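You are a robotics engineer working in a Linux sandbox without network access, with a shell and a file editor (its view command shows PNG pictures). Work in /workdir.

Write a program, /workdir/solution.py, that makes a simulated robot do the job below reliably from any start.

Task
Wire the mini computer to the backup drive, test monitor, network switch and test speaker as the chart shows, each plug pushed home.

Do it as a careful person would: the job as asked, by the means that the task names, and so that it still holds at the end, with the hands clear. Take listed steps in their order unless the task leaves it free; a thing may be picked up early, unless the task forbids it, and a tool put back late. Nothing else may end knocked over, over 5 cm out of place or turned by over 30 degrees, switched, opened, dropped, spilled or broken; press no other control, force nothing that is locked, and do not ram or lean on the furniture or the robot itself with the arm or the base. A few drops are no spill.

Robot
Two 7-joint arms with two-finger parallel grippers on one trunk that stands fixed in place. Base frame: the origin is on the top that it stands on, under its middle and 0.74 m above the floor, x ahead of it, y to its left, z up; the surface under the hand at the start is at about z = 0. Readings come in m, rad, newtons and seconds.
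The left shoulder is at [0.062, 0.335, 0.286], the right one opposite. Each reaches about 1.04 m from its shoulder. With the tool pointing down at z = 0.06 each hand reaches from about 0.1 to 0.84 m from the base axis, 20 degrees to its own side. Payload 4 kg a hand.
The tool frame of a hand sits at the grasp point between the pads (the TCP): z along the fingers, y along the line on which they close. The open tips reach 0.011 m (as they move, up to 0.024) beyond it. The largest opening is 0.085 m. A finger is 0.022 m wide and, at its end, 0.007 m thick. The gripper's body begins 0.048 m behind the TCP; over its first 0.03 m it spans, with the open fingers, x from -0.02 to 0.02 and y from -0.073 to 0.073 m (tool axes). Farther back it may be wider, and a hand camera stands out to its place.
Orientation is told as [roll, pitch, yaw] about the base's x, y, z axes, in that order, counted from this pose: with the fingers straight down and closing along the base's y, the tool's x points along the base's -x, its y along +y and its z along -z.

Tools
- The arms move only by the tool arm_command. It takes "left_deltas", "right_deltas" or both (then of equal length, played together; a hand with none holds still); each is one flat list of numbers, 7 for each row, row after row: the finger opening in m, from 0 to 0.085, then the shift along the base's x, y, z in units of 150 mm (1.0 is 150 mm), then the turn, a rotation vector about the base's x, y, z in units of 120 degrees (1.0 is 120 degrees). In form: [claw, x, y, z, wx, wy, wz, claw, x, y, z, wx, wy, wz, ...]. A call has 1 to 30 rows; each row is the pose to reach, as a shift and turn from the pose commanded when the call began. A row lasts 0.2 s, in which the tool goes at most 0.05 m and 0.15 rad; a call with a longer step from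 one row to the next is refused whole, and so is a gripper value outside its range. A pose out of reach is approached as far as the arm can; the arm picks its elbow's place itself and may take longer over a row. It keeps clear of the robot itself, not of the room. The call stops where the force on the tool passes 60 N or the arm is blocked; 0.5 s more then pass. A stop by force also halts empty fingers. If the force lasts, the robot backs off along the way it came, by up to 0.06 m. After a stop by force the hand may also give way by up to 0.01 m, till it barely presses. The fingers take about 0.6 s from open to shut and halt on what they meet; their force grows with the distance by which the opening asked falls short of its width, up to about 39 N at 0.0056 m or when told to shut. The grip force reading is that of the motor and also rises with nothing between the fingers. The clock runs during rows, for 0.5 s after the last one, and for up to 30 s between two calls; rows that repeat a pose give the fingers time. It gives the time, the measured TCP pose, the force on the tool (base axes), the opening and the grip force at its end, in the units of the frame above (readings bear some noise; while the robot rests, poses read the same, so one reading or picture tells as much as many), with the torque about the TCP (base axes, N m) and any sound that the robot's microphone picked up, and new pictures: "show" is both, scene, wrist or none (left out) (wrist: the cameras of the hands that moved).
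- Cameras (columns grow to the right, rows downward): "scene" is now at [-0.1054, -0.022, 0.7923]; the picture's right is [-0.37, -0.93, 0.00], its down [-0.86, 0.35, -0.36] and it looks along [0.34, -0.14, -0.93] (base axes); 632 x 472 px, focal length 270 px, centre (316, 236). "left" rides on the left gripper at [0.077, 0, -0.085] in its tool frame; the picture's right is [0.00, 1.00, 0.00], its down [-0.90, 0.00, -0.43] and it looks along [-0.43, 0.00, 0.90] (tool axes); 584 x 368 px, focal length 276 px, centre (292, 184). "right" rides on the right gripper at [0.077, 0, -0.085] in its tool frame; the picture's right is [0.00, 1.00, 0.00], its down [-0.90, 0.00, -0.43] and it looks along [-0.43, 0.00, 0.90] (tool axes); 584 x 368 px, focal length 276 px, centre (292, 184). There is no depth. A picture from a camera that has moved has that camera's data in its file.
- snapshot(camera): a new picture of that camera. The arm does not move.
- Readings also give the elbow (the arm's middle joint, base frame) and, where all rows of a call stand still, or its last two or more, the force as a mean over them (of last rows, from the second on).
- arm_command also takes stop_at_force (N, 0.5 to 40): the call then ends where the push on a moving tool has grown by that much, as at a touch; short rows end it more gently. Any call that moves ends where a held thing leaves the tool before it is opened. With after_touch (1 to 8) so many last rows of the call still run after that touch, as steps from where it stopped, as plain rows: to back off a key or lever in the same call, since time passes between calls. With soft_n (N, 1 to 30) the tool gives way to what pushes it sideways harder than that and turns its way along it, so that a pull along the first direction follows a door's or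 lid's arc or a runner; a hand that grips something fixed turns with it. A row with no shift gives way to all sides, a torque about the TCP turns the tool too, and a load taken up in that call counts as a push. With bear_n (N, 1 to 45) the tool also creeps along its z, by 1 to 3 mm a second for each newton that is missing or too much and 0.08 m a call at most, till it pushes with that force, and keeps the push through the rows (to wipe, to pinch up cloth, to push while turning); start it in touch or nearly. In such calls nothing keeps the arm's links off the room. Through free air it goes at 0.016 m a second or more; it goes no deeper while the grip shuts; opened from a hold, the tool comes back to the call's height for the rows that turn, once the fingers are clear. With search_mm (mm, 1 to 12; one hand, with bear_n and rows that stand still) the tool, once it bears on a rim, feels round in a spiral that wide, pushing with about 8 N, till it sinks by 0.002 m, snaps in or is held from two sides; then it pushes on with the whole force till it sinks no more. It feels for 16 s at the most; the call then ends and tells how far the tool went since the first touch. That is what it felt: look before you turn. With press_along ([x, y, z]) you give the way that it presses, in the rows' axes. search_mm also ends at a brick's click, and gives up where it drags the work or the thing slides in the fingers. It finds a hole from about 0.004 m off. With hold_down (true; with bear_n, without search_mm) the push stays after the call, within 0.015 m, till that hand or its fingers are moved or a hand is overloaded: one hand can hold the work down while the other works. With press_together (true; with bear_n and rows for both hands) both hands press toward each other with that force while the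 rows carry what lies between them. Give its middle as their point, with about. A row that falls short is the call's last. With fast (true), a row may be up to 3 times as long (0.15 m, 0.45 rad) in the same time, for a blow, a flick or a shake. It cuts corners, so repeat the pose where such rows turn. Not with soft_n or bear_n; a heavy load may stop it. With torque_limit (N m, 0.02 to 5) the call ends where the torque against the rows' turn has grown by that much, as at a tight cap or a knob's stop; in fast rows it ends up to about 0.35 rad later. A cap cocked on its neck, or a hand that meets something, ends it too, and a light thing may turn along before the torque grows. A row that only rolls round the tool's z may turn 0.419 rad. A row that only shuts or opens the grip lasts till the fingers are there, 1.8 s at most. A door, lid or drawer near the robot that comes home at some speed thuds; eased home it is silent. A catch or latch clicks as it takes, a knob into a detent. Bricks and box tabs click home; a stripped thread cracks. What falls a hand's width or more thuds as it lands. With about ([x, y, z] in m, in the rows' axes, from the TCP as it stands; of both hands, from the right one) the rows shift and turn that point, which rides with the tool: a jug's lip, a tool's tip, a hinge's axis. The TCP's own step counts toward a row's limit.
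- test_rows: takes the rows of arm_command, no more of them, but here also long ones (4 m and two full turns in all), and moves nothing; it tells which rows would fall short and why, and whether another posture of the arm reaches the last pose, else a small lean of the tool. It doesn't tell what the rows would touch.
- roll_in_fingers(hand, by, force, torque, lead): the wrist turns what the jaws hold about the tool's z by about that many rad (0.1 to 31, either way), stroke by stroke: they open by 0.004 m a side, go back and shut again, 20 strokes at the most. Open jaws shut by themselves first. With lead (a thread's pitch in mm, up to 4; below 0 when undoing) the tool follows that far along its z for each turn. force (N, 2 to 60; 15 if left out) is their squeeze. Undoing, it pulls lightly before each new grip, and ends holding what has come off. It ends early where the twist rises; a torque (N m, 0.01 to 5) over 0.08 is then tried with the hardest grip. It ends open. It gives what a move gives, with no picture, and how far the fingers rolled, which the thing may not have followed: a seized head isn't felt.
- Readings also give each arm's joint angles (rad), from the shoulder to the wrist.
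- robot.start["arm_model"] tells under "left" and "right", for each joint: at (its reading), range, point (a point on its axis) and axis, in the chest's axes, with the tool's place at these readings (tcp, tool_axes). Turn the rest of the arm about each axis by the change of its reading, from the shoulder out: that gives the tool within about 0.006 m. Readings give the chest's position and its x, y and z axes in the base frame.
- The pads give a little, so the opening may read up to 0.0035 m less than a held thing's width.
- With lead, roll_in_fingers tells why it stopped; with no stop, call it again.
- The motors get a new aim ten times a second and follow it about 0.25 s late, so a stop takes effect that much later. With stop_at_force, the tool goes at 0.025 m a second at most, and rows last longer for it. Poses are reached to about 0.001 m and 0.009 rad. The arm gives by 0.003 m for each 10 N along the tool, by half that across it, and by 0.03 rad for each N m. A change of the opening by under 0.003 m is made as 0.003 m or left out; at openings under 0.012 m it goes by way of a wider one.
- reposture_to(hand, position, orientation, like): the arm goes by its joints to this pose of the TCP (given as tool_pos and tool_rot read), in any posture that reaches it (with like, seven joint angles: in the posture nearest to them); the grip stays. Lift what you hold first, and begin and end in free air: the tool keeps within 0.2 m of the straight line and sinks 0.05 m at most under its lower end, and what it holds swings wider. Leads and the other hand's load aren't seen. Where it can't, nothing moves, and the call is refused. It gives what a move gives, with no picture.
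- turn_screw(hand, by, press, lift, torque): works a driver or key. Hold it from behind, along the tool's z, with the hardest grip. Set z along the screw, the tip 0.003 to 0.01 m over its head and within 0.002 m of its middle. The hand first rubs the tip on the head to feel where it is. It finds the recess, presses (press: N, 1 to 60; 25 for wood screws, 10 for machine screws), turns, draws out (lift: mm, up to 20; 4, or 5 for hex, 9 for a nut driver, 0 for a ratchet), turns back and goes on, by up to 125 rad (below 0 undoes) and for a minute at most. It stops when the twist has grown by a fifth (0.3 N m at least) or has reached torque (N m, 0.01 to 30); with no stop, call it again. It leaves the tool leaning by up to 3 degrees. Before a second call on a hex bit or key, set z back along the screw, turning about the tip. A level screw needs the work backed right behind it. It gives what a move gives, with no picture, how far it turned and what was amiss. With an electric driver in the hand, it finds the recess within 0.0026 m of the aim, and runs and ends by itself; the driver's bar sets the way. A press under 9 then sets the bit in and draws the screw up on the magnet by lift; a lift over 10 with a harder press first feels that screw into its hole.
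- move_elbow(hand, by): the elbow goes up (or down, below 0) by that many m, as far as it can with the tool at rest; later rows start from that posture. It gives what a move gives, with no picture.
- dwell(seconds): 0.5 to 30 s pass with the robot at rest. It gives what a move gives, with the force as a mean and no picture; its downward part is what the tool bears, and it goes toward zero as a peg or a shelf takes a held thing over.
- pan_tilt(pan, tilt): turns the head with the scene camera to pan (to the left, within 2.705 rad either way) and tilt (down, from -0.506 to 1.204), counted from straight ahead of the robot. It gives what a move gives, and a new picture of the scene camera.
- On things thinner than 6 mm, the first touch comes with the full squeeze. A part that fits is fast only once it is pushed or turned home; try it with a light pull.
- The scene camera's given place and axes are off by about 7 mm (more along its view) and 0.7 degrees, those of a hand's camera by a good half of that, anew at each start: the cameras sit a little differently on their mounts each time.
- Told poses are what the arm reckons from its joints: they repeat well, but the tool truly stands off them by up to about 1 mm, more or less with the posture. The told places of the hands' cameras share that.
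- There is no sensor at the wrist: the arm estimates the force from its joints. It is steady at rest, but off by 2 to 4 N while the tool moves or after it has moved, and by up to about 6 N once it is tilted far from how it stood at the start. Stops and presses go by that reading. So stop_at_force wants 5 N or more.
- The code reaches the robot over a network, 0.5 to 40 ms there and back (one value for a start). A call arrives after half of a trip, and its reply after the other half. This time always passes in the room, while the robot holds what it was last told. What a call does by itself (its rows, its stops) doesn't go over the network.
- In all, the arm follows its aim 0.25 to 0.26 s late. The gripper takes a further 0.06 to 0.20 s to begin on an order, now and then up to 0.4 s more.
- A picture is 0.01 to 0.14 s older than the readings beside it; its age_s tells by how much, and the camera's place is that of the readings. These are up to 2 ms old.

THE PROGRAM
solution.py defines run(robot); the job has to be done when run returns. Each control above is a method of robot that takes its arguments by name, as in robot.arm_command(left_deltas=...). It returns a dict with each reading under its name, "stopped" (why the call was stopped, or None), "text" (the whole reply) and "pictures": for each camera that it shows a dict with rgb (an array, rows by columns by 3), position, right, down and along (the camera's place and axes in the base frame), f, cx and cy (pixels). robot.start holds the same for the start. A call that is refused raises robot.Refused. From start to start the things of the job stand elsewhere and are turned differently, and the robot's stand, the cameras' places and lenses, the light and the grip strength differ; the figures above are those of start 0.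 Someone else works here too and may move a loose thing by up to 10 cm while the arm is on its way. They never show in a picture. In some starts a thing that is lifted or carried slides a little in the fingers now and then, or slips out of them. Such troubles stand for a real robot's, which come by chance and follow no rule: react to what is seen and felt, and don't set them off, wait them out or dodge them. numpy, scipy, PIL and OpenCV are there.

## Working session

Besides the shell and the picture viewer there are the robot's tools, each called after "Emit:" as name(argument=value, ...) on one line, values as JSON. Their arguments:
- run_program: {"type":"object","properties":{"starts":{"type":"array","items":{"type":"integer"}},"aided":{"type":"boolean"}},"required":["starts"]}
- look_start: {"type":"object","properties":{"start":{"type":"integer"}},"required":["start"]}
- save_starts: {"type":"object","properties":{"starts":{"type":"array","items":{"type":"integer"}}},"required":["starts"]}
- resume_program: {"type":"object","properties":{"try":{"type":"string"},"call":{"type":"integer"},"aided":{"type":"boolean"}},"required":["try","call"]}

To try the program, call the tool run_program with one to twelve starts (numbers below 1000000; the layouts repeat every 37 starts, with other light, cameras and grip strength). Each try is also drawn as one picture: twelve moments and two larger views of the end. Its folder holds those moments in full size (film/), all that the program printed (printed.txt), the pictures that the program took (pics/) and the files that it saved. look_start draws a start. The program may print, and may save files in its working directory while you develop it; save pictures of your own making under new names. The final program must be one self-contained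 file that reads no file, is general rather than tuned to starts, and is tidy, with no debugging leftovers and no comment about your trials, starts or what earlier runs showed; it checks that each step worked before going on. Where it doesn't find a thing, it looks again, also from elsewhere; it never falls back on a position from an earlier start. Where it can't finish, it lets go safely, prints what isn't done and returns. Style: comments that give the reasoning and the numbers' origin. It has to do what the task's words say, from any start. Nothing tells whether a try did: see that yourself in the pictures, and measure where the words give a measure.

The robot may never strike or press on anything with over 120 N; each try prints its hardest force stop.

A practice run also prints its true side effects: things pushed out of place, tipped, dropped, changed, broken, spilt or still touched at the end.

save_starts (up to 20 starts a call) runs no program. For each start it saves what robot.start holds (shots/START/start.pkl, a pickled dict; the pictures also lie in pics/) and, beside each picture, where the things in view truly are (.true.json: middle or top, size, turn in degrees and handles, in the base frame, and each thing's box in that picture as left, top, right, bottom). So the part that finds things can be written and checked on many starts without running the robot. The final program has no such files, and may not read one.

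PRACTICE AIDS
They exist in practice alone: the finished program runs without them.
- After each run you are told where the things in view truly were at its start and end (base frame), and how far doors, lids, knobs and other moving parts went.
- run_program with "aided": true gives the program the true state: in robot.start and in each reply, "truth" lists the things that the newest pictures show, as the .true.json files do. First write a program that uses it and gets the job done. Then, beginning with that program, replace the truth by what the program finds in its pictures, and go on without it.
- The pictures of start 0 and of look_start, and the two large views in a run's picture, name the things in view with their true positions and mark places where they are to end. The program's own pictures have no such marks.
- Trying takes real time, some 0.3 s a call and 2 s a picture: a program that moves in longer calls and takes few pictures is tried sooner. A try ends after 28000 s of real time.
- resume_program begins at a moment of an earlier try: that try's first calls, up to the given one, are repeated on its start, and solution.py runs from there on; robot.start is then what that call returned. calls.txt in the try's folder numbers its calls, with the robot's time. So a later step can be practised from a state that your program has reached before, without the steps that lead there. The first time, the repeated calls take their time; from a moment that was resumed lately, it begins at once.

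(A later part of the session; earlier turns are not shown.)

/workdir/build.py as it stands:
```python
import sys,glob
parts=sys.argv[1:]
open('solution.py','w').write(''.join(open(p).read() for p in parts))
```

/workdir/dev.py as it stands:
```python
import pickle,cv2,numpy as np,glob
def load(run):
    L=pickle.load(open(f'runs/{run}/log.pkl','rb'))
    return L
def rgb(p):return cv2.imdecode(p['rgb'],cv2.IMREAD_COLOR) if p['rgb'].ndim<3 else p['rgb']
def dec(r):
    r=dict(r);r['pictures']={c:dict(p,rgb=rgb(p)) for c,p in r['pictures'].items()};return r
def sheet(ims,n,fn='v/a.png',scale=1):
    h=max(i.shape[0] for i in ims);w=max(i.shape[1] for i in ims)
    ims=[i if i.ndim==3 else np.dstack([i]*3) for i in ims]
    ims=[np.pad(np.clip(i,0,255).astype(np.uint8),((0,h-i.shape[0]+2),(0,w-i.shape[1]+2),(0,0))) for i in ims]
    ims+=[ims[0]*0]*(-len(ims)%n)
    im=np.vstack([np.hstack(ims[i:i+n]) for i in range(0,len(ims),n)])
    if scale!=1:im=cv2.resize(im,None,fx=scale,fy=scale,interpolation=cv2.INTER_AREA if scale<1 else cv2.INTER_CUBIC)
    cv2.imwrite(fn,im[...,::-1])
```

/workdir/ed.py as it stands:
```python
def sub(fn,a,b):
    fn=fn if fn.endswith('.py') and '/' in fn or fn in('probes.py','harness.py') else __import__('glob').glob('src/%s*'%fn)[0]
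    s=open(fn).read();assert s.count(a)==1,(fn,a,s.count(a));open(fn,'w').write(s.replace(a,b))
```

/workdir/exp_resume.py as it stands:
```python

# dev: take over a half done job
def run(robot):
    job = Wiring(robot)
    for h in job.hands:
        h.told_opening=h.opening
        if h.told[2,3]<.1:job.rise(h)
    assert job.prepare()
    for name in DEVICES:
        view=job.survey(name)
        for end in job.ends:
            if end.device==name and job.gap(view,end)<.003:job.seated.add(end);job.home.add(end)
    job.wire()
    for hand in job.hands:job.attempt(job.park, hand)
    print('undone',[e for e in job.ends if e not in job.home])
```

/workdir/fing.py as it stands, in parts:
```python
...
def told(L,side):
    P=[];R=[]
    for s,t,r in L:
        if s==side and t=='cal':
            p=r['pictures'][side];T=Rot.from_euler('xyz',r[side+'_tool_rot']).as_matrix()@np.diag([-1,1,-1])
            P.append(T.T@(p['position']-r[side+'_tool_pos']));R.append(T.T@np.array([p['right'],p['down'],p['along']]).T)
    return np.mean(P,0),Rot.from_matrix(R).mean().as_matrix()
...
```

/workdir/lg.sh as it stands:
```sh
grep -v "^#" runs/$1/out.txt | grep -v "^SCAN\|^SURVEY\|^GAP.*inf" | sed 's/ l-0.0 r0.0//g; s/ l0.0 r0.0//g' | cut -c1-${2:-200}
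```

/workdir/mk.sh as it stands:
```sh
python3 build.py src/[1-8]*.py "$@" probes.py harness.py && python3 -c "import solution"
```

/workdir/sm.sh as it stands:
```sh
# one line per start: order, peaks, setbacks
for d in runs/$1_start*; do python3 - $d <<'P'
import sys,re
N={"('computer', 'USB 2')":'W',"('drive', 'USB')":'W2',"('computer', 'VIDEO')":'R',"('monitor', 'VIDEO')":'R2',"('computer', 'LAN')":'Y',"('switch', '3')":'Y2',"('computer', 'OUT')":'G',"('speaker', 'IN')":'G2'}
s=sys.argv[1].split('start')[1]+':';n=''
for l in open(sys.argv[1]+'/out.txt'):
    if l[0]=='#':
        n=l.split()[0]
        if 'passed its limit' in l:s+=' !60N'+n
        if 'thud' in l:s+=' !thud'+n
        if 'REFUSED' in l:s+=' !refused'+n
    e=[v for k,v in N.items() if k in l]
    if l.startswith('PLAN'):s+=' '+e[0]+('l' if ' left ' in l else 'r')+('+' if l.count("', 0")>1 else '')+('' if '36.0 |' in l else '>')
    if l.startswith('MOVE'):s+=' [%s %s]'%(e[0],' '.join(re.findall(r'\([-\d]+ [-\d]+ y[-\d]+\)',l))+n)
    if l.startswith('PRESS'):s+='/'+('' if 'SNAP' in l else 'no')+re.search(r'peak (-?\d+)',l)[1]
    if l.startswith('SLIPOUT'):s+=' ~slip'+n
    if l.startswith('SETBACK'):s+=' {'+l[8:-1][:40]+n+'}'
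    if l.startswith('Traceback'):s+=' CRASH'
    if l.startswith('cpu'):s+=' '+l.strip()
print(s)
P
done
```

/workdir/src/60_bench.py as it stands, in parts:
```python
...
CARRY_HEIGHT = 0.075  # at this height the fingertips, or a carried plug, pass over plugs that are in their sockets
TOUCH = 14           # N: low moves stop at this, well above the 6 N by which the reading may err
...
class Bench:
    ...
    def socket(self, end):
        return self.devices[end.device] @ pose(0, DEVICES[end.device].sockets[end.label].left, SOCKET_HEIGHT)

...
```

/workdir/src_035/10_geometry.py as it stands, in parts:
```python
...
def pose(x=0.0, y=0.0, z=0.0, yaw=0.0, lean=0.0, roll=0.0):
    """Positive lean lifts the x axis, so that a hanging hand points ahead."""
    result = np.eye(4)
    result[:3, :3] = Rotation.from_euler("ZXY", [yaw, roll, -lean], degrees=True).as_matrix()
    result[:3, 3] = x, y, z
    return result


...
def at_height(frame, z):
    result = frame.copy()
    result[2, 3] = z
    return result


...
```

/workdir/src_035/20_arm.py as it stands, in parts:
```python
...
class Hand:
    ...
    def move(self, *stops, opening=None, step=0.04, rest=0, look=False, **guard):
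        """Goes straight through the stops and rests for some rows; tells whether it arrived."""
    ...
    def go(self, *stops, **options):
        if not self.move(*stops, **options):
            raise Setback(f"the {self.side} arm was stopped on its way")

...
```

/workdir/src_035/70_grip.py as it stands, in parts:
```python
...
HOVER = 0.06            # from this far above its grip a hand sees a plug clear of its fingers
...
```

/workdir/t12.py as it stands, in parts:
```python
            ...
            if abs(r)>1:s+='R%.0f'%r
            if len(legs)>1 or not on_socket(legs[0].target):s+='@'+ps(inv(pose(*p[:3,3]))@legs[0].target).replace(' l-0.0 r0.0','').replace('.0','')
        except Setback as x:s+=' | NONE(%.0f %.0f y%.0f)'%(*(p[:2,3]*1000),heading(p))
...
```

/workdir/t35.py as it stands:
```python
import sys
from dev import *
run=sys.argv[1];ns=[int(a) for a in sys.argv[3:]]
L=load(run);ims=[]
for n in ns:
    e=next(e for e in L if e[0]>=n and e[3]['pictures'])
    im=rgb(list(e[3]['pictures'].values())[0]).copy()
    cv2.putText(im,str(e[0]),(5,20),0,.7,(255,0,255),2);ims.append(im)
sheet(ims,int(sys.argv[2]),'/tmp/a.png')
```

View /tmp/a.png

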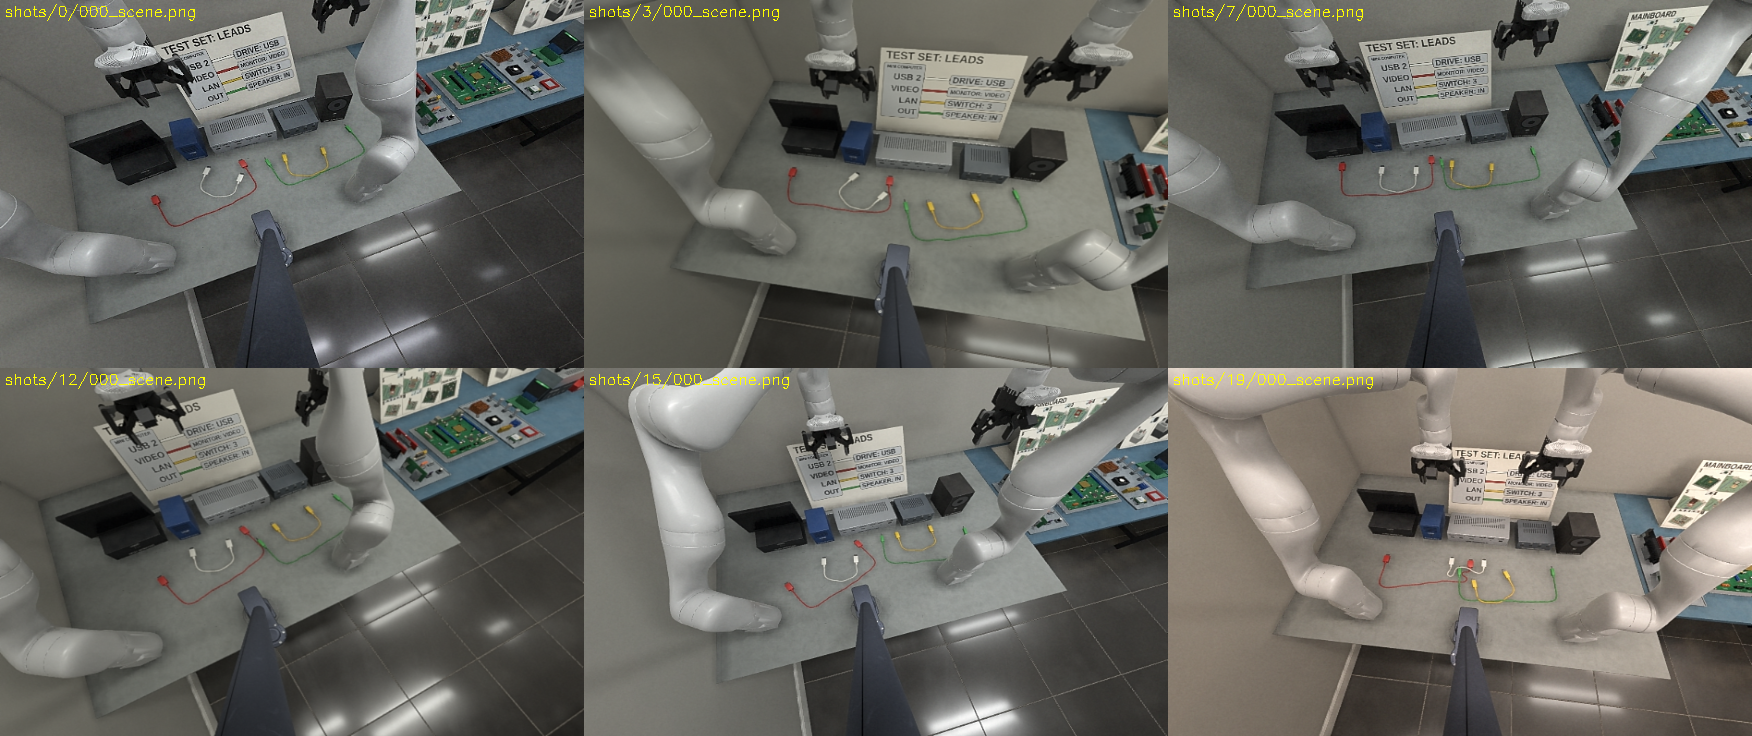

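```bash
cd /workdir && python3 - <<'E'
from ed import sub
sub('60','''            return
        low = at_height(hand.told, max(hand.told[2, 3], CARRY_HEIGHT))
''','''            return
        if hand.told[2, 3] < CARRY_HEIGHT and abs(hand.told[2, 1]) > 0.1:     # rolled, it has a finger under the plug
            hand.move(hand.told @ pose(z=-0.03), stop_at_force=TOUCH)
        low = at_height(hand.told, max(hand.told[2, 3], CARRY_HEIGHT))
''')
sub('70','''    stops = [frame @ leg.grip.tool for leg in legs for frame in leg.way]
    return [pose(z=HOVER) @ stops[0], *stops]
''','''    hover = legs[0].start @ pose(z=HOVER) @ legs[0].grip.tool
    return [hover] + [frame @ leg.grip.tool for leg in legs for frame in leg.way]
''')
sub('84','''grip.hand.go(pose(z=0.03) @ plug @ grip.tool, stop_at_force=TOUCH)''','''grip.hand.go(plug @ pose(z=0.03) @ grip.tool, stop_at_force=TOUCH)''')
sub('82','''        # The audio plug is round, so the hand may lean sideways about it.
        rolls = (0, -15, 15, -30, 30, 40) if end.colour == "green" else (0,)
        sockets = [((roll / 20) ** 2, self.socket(end) @ pose(roll=roll)) for roll in rolls]
''','''        # The audio plug is round, so the hand may roll about it; at 58 degrees it passes beside the tall speaker.
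        rolls = (0, -15, 15, -30, 30, 40, 58) if end.colour == "green" else (0,)
        sockets = [(abs(roll) / 18, self.socket(end) @ pose(roll=roll)) for roll in rolls]
''')
E
awk 'length>120' src/*.py; sh mk.sh exp_resume.py; sed -n '499,503p' runs/036_start1499/calls.txt
```

```text
499 1245.0 s arm_command
500 1256.0 s arm_command
501 1264.8 s reposture_to
502 1268.0 s reposture_to
503 1269.6 s arm_command
```

Emit:
resume_program(try="036_start1499", call=501)

```text
start 1499: the program ran to its end; ended at 1764 s after 150 calls; force stops 0; side effects: none; picture: runs/037_start1499/film.png
truly, at the start (base frame, m): white usb lead middle [0.25, 0.038, 0.006]; white plug middle [0.298, -0.036, 0.006], turned -88.0 degrees; white plug middle [0.293, 0.084, 0.006], turned -89.0 degrees; red video lead middle [0.192, 0.175, 0.003]; red plug middle [0.29, 0.013, 0.006], turned -87.0 degrees; red plug middle [0.276, 0.326, 0.006], turned -88.0 degrees; yellow network lead middle [0.159, -0.091, 0.005]; yellow plug middle [0.202, -0.007, 0.007], turned -74.0 degrees; yellow plug middle [0.256, -0.117, 0.007], turned -63.0 degrees; green audio lead middle [0.161, -0.131, 0.004]; green plug middle [0.251, 0.049, 0.006], turned -84.0 degrees; green plug middle [0.292, -0.286, 0.006], turned -85.0 degrees; backup drive middle [0.457, 0.176, 0.055], turned -90.0 degrees; network switch middle [0.45, -0.215, 0.031], turned -88.0 degrees; test speaker middle [0.442, -0.352, 0.075], turned -87.0 degrees; mini computer middle [0.458, -0.001, 0.032], turned -90.0 degrees
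truly, at the end (base frame, m): white usb lead middle [0.344, 0.134, 0.036]; white plug middle [0.388, 0.061, 0.036], turned -89.0 degrees; white plug middle [0.388, 0.177, 0.036], turned -90.0 degrees; red video lead middle [0.299, 0.186, 0.016]; red plug middle [0.388, 0.021, 0.036], turned -90.0 degrees; red plug middle [0.388, 0.334, 0.036], turned -90.0 degrees; yellow network lead middle [0.316, -0.16, 0.029]; yellow plug middle [0.39, -0.089, 0.036], turned -90.0 degrees; yellow plug middle [0.391, -0.231, 0.036], turned -90.0 degrees; green audio lead middle [0.295, -0.185, 0.029]; green plug middle [0.391, -0.019, 0.036], turned -90.0 degrees; green plug middle [0.391, -0.353, 0.036], turned -90.0 degrees; security module middle [0.232, -0.709, 0.019], turned -90.0 degrees; coin cell middle [0.28, -0.759, 0.014], turned -90.0 degrees; flash module middle [0.28, -0.709, 0.024], turned -90.0 degrees
undone []
```

```bash
cd /workdir; sh sm.sh 037; awk '/^PLAN/{p=1} p' runs/037_start1499/out.txt | sed 's/ l-0.0 r0.0//g; s/ l0.0 r0.0//g; s/ ey[-0-9.]*//' | cut -c1-220 | head -60
```

```text
1499: G2r/16 cpu 71
PLAN ('speaker', 'IN') right ((0, 0.025, 0.001, 0.007), '(345 -325 y24)', '(399.3 -352.6 36.0 | y-0.2 l0.0 r58.0)', 0) cpu 69
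#104 arm l t1642 (330.1 -157.5 269.5 | y-0.0 l-15.1 r-15.0) F [ 0.8  1.8 -1.1] o85.3 q [ 0.8  0.6 -0.1  1.2 -0.3  1.3  2.4] 
#105 rep l t1644 (479.7 279.9 620.2 | y26.4 l39.2 r-24.0) F [-0.1 -0.1 -0.1] o85.3 q [ 0.3 -0.2  0.   1.3  0.2  1.3  2.3] 
#106 rep r t1653 (321.0 -279.7 269.7 | y24.2 l0.2 r0.1) F [ 0.9 -0.3 -1.5] o84.8 q [ 1.9  0.3  2.1  2.1 -0.3  1.2 -2.4] 
#107 arm r t1655 (321.7 -335.8 159.7 | y24.1) F [-0.1  1.1  0.1] o25.1 q [ 1.1  0.3  1.4  2.3 -0.4  0.8 -2.2] 
#108 arm r t1659 (322.1 -335.3 84.5 | y24.2 l0.1 r-0.1) F [ 0.4  1.6 -0.4] o25.1 q [ 0.7  0.5  1.   2.4 -0.8  0.6 -1.8] PIC
#109 arm r t1660 (322.7 -335.4 54.8 | y24.6 l-0.1 r-0.1) F [ 0.3  0.  -0.9] o25.1 q [ 0.6  0.5  0.8  2.5 -0.9  0.5 -1.7] 
#110 arm r t1662 (322.3 -334.9 25.5 | y24.6 l-0.1 r-0.1) F [ 1.7  0.1 -0.2] o25.1 q [ 0.5  0.6  0.7  2.5 -1.2  0.4 -1.5] 
#111 arm r t1664 (322.3 -334.9 25.6 | y24.6 l-0.0 r-0.1) F [ 1.6 -0.1 -0.2] o10.8 q [ 0.5  0.6  0.7  2.5 -1.2  0.4 -1.5] 
HELD (0.3 0.0 -0.6 | y-0.0) 
#112 arm r t1671 (345.0 -369.5 46.8 | y-0.6 l-0.4 r57.9) F [ 3.1  1.  -1.2] o10.8 q [-0.4  1.1  0.6  2.  -1.   1.5 -1.4] PIC
CARRIED 
SHIFT -0.7 PITCH 1.0
#113 arm r t1672 (359.0 -370.5 46.9 | y-0.4 l-0.3 r58.0) F [ 3.3  0.7 -0.6] o10.8 q [-0.4  1.1  0.6  1.9 -1.   1.6 -1.4] 
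#114 arm r t1673 (361.2 -369.9 47.0 | y-0.6 l-0.4 r57.9) F [ 3.5  0.9 -0.8] o10.8 q [-0.4  1.1  0.6  1.9 -1.   1.6 -1.4] 
#115 arm r t1674 (362.6 -370.4 47.0 | y0.3 l0.5 r58.0) F [ 4.2  0.8 -0.4] o10.8 q [-0.4  1.1  0.6  1.9 -1.   1.6 -1.4] 
#116 arm r t1675 (364.2 -370.8 47.4 | y-0.3 l-0.2 r57.9) F [1.5 0.1 0.3] o10.8 q [-0.4  1.1  0.6  1.9 -1.   1.6 -1.4] 
#117 arm r t1675 (365.6 -370.4 47.3 | y-0.5 l-0.5 r57.9) F [-1.3 -0.4  0.1] o10.8 q [-0.4  1.1  0.6  1.9 -1.   1.6 -1.4] 
#118 arm r t1676 (367.1 -370.4 47.2 | y-0.2 l0.2 r58.0) F [ 0.   0.4 -0.9] o10.8 q [-0.4  1.1  0.6  1.9 -1.   1.6 -1.4] 
#119 arm r t1677 (368.5 -370.3 47.0 | y-0.2 l-0.0 r58.0) F [-2.2  1.3  0.2] o10.8 q [-0.4  1.1  0.6  1.9 -1.   1.6 -1.4] 
#120 arm r t1677 (369.8 -370.5 47.4 | y-0.5 l-0.4 r58.1) F [-5.7  0.8  0.1] o10.8 q [-0.4  1.1  0.6  1.9 -1.   1.6 -1.4] 
#121 arm r t1678 (370.3 -370.5 47.4 | y-0.6 l-0.5 r58.1) F [-8.7  0.3  0.9] o10.8 q [-0.4  1.1  0.6  1.9 -1.   1.6 -1.5] 
#122 arm r t1679 (371.9 -370.6 47.0 | y0.2 l0.2 r58.3) F [-7.4  0.6 -0.1] o10.8 q [-0.4  1.1  0.6  1.9 -1.   1.6 -1.4] 
#123 arm r t1680 (374.4 -370.6 47.2 | y-0.1 l-0.0 r57.9) F [-7.2  1.2 -1.3] o10.8 q [-0.4  1.1  0.6  1.9 -1.   1.6 -1.5]  heard: snap
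#124 arm r t1680 (374.8 -370.7 47.2 | y-0.2 l-0.2 r58.0) F [-12.9   0.   -0.1] o10.8 q [-0.4  1.1  0.6  1.9 -1.   1.6 -1.5] 
PRESS [0.  0.7] SNAP peak 16 [-0.3  0.1  0.8] [-16.   0.   1.] -13.9:-0 -12.4:-1 -10.9:2 -9.5:5 -7.9:3 -6.5:6 -5.3:9 -4.8:12 -3.2:11 -0.7:11 -0.3:16
#125 arm r t1681 (374.8 -370.7 47.2 | y-0.2 l-0.2 r58.0) F [ 3.3  1.  -0.3] o10.8 q [-0.4  1.1  0.6  1.9 -1.   1.6 -1.5] 
#126 arm r t1683 (374.8 -370.7 47.1 | y-0.2 l-0.2 r58.0) F [ 3.5  0.8 -0.4] o18.9 q [-0.4  1.1  0.6  1.9 -1.   1.6 -1.5] 
#127 arm r t1684 (375.4 -396.5 63.0 | y-0.2 l-0.2 r57.9) F [4.1 0.9 0. ] o18.9 q [-0.4  1.1  0.6  1.8 -0.9  1.6 -1.5] 
#128 arm r t1694 (357.8 -321.9 270.3 | y-0.2 l-0.2 r57.9) F [ 3.3  0.9 -1.3] o18.9 q [-0.2  0.5  0.8  2.  -0.8  1.8 -1.9] 
#129 rep r t1706 (329.1 -45.4 269.7 | y0.1 l20.1 r0.0) F [ 2.1  0.2 -0.7] o18.9 q [ 1.   0.1 -0.   1.9  0.4  1.   1.9] 
#130 arm r t1707 (333.3 -0.9 159.9 | y-0.1 l20.0 r-0.3) F [ 1.3  0.5 -0.7] o85.3 q [1.1 0.4 0.  2.  0.5 0.7 1.7] 
#131 arm r t1709 (333.6 -1.1 130.5 | y-0.2 l20.0 r-0.2) F [ 0.7  0.6 -1.5] o85.3 q [1.1 0.4 0.1 2.  0.5 0.6 1.6] PIC
SURVEY computer (400.4 -1.3 0.0 | y-0.1)
GAP ('computer', 'USB 2') 0.00 
GAP ('computer', 'VIDEO') -0.50 
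GAP ('computer', 'LAN') 0.25 
GAP ('computer', 'OUT') -0.75 
#132 arm r t1712 (328.7 -46.0 270.1 | y0.1 l20.0 r0.3) F [ 1.7  1.7 -1.7] o85.3 q [ 1.   0.1 -0.   1.9  0.4  0.9  1.9] 
#133 rep r t1713 (330.7 78.7 270.4 | y-0.2 l19.9 r-0.1) F [1.4 1.5 0.4] o85.3 q [ 1.2  0.4 -0.   1.6  0.4  1.1  1.8] 
#134 arm r t1715 (335.5 176.7 159.4 | y-0.2 l19.9 r-0.2) F [ 0.8  0.9 -1.5] o85.3 q [1.2 0.7 0.  1.4 0.4 1.  1.7] 
#135 arm r t1717 (335.3 176.3 130.6 | y-0.2 l19.9 r-0.1) F [ 0.7  1.5 -1.2] o85.3 q [1.3 0.7 0.  1.5 0.4 0.9 1.6] PIC
SURVEY drive (400.6 176.2 0.0 | y-0.2)
GAP ('drive', 'USB') -0.50 
#136 arm r t1719 (330.9 78.1 270.0 | y-0.0 l19.9 r0.1) F [ 1.5  1.7 -1.1] o85.3 q [ 1.1  0.4 -0.1  1.6  0.4  1.1  1.8] 
#137 rep r t1721 (330.4 189.9 269.3 | y-0.2 l19.9 r-0.1) F [ 0.8  0.9 -1.2] o85.3 q [1.3 0.6 0.  1.2 0.3 1.3 1.8] 
#138 arm r t1723 (334.7 334.2 160.2 | y-0.2 l19.9 r-0.1) F [ 1.3  0.3 -0.6] o85.3 q [ 1.3  1.1 -0.   0.6  0.3  1.4  1.8] 
#139 arm r t1725 (334.6 334.8 131.1 | y-0.1 l20.0 r0.0) F [ 1.2  0.1 -1. ] o85.3 q [ 1.3  1.1 -0.   0.6  0.4  1.3  1.7] PIC
SURVEY monitor (400.6 334.6 0.0 | y-0.4)
GAP ('monitor', 'VIDEO') 0.55 
#140 arm r t1728 (330.8 189.1 270.5 | y-0.1 l20.0 r0.1) F [ 1.6  0.6 -0.7] o85.3 q [1.3 0.6 0.  1.2 0.3 1.2 1.8] 
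#141 rep r t1741 (119.9 -850.0 420.8 | y-45.1 l-0.0 r-0.1) F [ 1.2  0.2 -1.2] o85.3 q [-1.4  0.6  0.1  0.7 -0.   1.8 -2.4] 
#142 rep l t1745 (329.4 -106.1 270.0 | y-0.2 l20.0 r0.2) F [1.4 0.  1.1] o85.3 q [ 1.2  0.4 -0.   1.5  0.4  1.1  1.8] 
#143 arm l t1746 (334.0 -215.6 160.3 | y-0.2 l20.1 r0.2) F [0.8 0.1 2.5] o85.3 q [ 1.3  0.8 -0.   1.3  0.4  1.   1.7] 
#144 arm l t1748 (333.6 -215.2 130.9 | y-0.2 l20.0 r0.1) F [0.  0.1 0.6] o85.3 q [ 1.3  0.8 -0.   1.3  0.4  1.   1.7] PIC
SURVEY switch (398.7 -215.4 0.0 | y0.0)
GAP ('switch', '3') 0.05 
#145 arm l t1751 (329.7 -105.7 270.1 | y-0.1 l20.1 r0.1) F [0.8 0.6 1. ] o85.3 q [ 1.2  0.4 -0.1  1.5  0.4  1.1  1.8] 
#146 rep l t1754 (329.4 -202.2 270.0 | y-0.2 l20.1 r0.0) F [1.3 0.9 2.3] o85.3 q [ 1.2  0.6 -0.   1.1  0.4  1.3  1.8] 
#147 arm l t1755 (334.2 -352.1 160.5 | y-0.1 l20.1 r0.1) F [1.1 0.2 0.6] o85.3 q [ 1.3  1.2 -0.   0.4  0.4  1.5  1.8] 
```

```bash
cd /workdir && python3 t35.py 037_start1499 2 112 148 && cp /tmp/a.png /tmp/b.png && python3 t35.py 036_start1499 3 113 128 222 229 249 268 && python3 -c "
import cv2,numpy as np
a=cv2.imread('/tmp/a.png');b=cv2.imread('/tmp/b.png');b=np.pad(b,((0,0),(0,a.shape[1]-b.shape[1]),(0,0)));cv2.imwrite('/tmp/a.png',np.vstack([b,a]))"; awk '/^#113 /{p=1} /^#131 /{p=0} /^#225 /{p=1} /^#242 /{p=0} p' runs/036_start1499/out.txt | sed 's/ l-0.0 r0.0//g; s/ l0.0 r0.0//g; s/ q \[[^]]*\] ey[-0-9.]*//' | cut -c1-190 | grep -v "o8[45]\.[0-9] \(PIC\)\?$"
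```

```text
SCAN {'w': ['(304 84 y1)', '(308 -34 y5)'], 'r': ['(301 14 y4)', '(287 327 y3)'], 'y': ['(259 -214 y-42)'], 'g': ['(260 51 y7)', '(300 -285 y11)']}
MOVE ('computer', 'OUT') 5.1 left (10, 0.015, 0.0052, 0.0035) (260 51 y7) (224 -19 y0)
#116 arm l t297 (240.7 47.9 160.3 | y6.8 l10.1 r-0.1) F [-0.5  0.4  0. ] o18.4 
#117 arm l t301 (240.4 48.4 90.2 | y6.7 l10.0 r-0.2) F [ 0.4 -0.1  0.3] o18.4 PIC
#118 arm l t303 (240.0 48.9 60.5 | y6.7 l10.0 r-0.2) F [0.5 0.7 0.8] o18.4 
#119 arm l t304 (240.2 48.7 30.5 | y6.7 l10.0 r-0.2) F [0.3 0.5 0. ] o18.4 
#120 arm l t306 (240.2 48.7 30.6 | y6.7 l10.0 r-0.2) F [0.5 0.4 0.2] o11.1 
HELD (0.0 0.0 -0.5 | y-0.0) 
#121 arm l t307 (222.8 46.8 30.5 | y6.7 l10.0 r-0.2) F [0.6 1.  1.8] o10.8 
SLIPOUT green
#122 arm l t314 (204.7 -19.2 99.6 | y0.3 l10.1 r0.1) F [ 0.5  2.6 -0.7] o10.8 
#123 arm l t317 (204.6 -18.5 31.6 | y0.2 l10.1 r0.0) F [ 0.7  0.3 -1.5] o10.8 
#124 arm l t318 (204.8 -18.6 32.0 | y0.3 l10.1 r0.0) F [ 0.3  0.8 -1.1] o10.8 
#125 arm l t319 (204.8 -18.6 31.9 | y0.3 l10.1 r0.0) F [ 0.1  0.7 -0.9] o18.9 
#126 arm l t330 (239.5 31.8 270.6 | y0.3 l10.1 r0.0) F [ 1.   1.4 -1.6] o18.9 
#127 rep l t332 (308.0 -39.5 270.0 | y0.2 l-14.9 r0.2) F [ 0.4  2.1 -1. ] o18.9 
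SCAN {'w': ['(309 -36 y1)', '(304 84 y1)'], 'r': ['(301 14 y2)', '(287 327 y3)'], 'y': ['(264 -229 y-45)'], 'g': ['(239 11 y3)', '(302 -285 y16)']}
SCAN {'w': [], 'r': ['(301 14 y2)', '(287 326 y3)'], 'y': ['(264 -229 y-45)'], 'g': ['(239 11 y2)', '(302 -285 y16)']}
MOVE ('computer', 'OUT') 3.6 left (10, 0.006, 0.0052, 0.0035) (239 11 y2) (224 -19 y0)
#228 arm l t533 (228.0 10.9 159.9 | y1.9 l9.9 r0.0) F [1.8 1.7 0.9] o18.1 
#229 arm l t537 (228.0 10.9 90.3 | y2.0 l9.9 r0.0) F [0.4 0.8 1.4] o18.1 PIC
#230 arm l t538 (227.3 10.7 60.3 | y2.0 l9.9 r0.0) F [ 1.1  1.3 -0.1] o18.1 
#231 arm l t540 (228.0 10.6 29.9 | y1.9 l9.9 r0.1) F [0.2 0.8 0.7] o18.1 
#232 arm l t542 (228.0 10.6 30.0 | y2.0 l9.9 r0.0) F [0.2 0.8 1.1] o10.8 
HELD (0.1 0.0 0.1 | y-0.0 l0.1 r0.0) 
#233 arm l t543 (219.0 10.7 30.3 | y1.9 l9.9 r0.1) F [0.5 1.5 1.2] o10.8 
SLIPOUT green
#234 arm l t548 (213.1 -19.0 99.8 | y0.3 l10.0 r0.0) F [0.5 0.4 0.2] o10.8 
#235 arm l t551 (213.2 -18.7 30.4 | y0.2 l10.0 r0.0) F [-0.5  2.2 -0.2] o10.8 
#236 arm l t552 (213.3 -18.8 30.6 | y0.3 l10.0 r0.0) F [-0.2  2.2 -0.3] o10.8 
#237 arm l t554 (213.3 -18.8 30.5 | y0.3 l10.0 r0.0) F [-0.2  2.2 -0.2] o18.9 
#238 arm l t565 (244.7 32.4 270.3 | y0.3 l10.0 r-0.1) F [0.1 0.  0.3] o18.9 
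#239 rep l t567 (307.4 -40.1 270.0 | y0.2 l-15.0 r0.1) F [-0.5  2.2 -0.7] o18.9 
SCAN {'w': [], 'r': ['(301 15 y4)', '(287 326 y3)'], 'y': ['(264 -229 y-45)'], 'g': ['(238 10 y3)', '(302 -285 y16)']}
```

View /tmp/a.png

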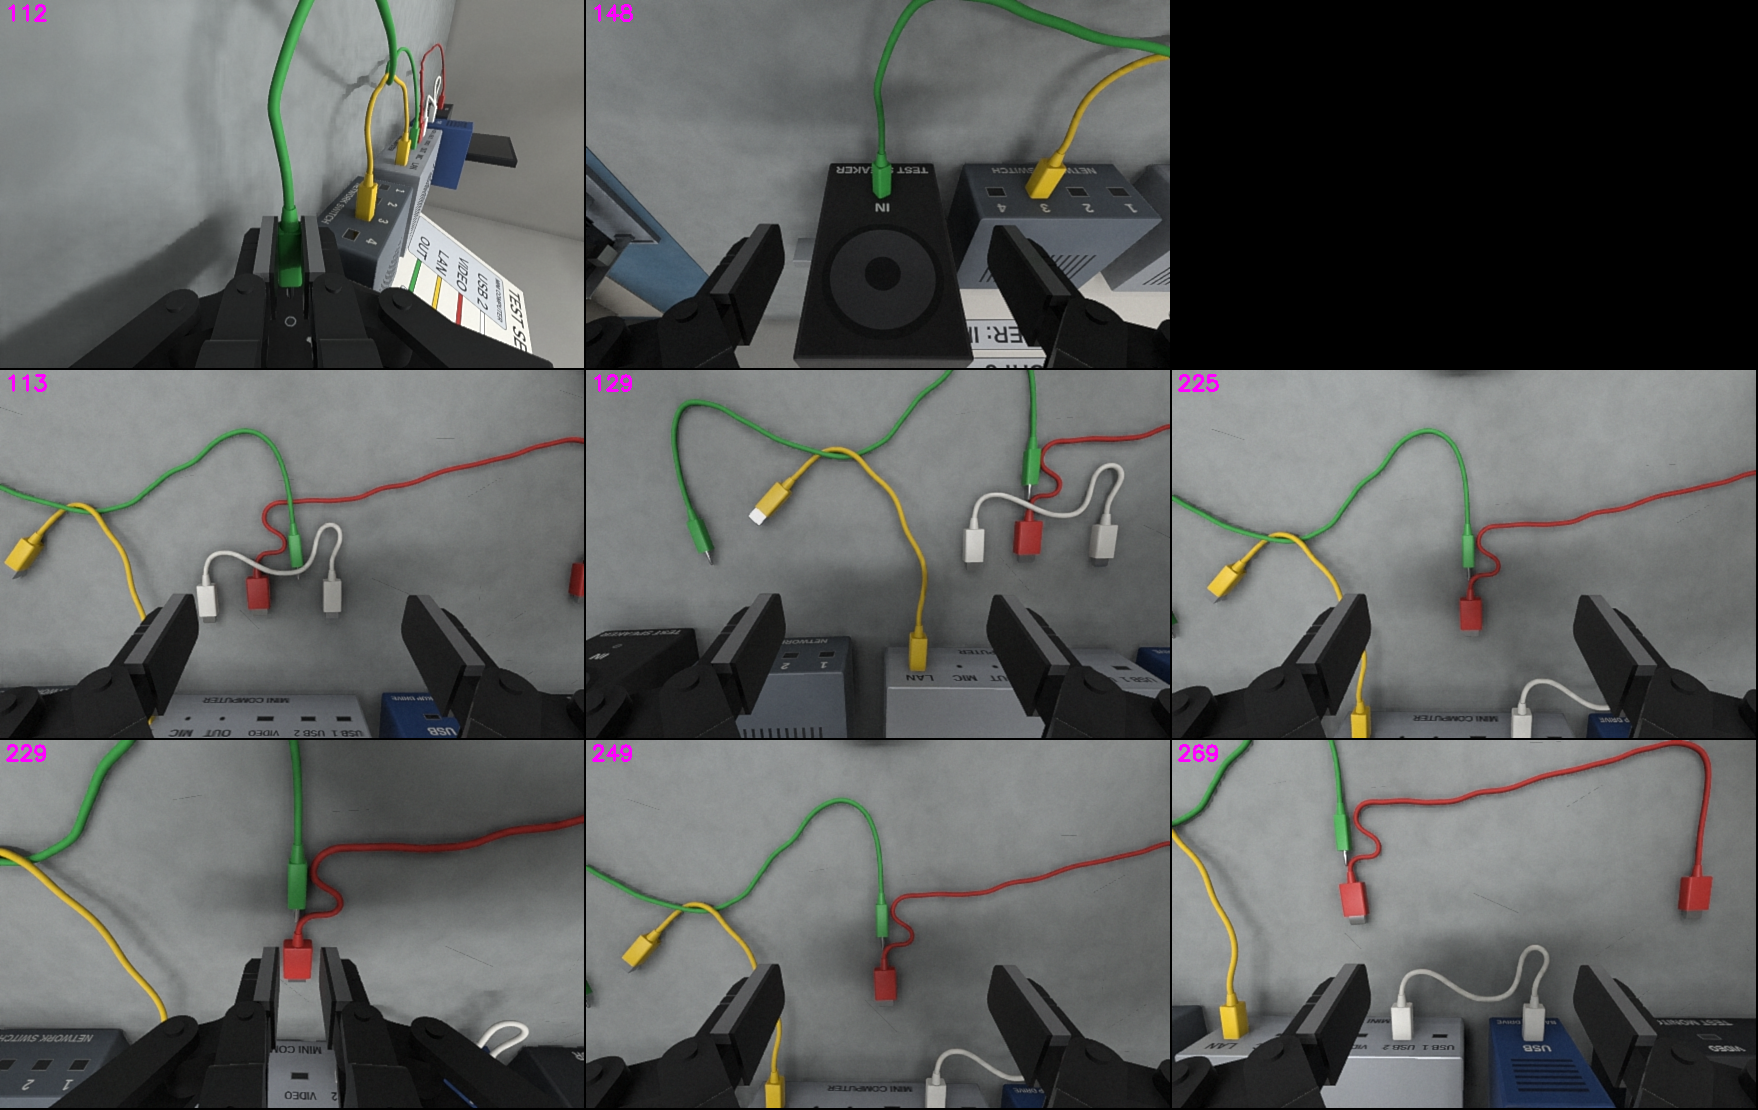

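```bash
cd /workdir && ls && ls src && wc -l src/*.py
```

```text
aims.pkl
ba1.py
ba2.py
ba3.py
base.py
build.py
dev.py
dims.py
ed.py
exp_a.py
exp_b.py
exp_c.py
exp_cable.py
exp_common.py
exp_hook.py
exp_resume.py
exp_stop.py
exp_survey.py
exp_wedge.py
faces.py
fing.py
fing2.py
fing3.py
fingers.pkl
harness.py
helds.pkl
kin.py
lg.sh
m.py
m0.pkl
mk.sh
noise.py
off.py
out.txt
pics
probes.py
runs
shots
sm.sh
solution.py
solution_025.py
solution_028.py
src
src_012
src_016
src_017
src_020
src_022
src_024
src_026
src_028
src_035
start0
t1.py
t10.py
t11.py
t12.py
t13.py
t14.py
t15.py
t16.py
t17.py
t18.py
t19.py
t2.py
t20.py
t21.py
t22.py
t23.py
t24.py
t25.py
t26.py
t27.py
t28.py
t29.py
t3.py
t30.py
t31.py
t32.py
t33.py
t34.py
t35.py
t36.py
t37.py
t38.py
t4.py
t5.py
t6.py
t7.py
t8.py
t9.py
util.py
v
10_geometry.py
20_arm.py
30_facts.py
40_camera.py
45_print.py
50_plugs.py
60_bench.py
70_grip.py
80_find.py
82_plan.py
84_work.py
  104 src/10_geometry.py
  155 src/20_arm.py
   43 src/30_facts.py
  119 src/40_camera.py
  156 src/45_print.py
  148 src/50_plugs.py
  153 src/60_bench.py
   74 src/70_grip.py
  149 src/80_find.py
  264 src/82_plan.py
  338 src/84_work.py
 1703 total
```

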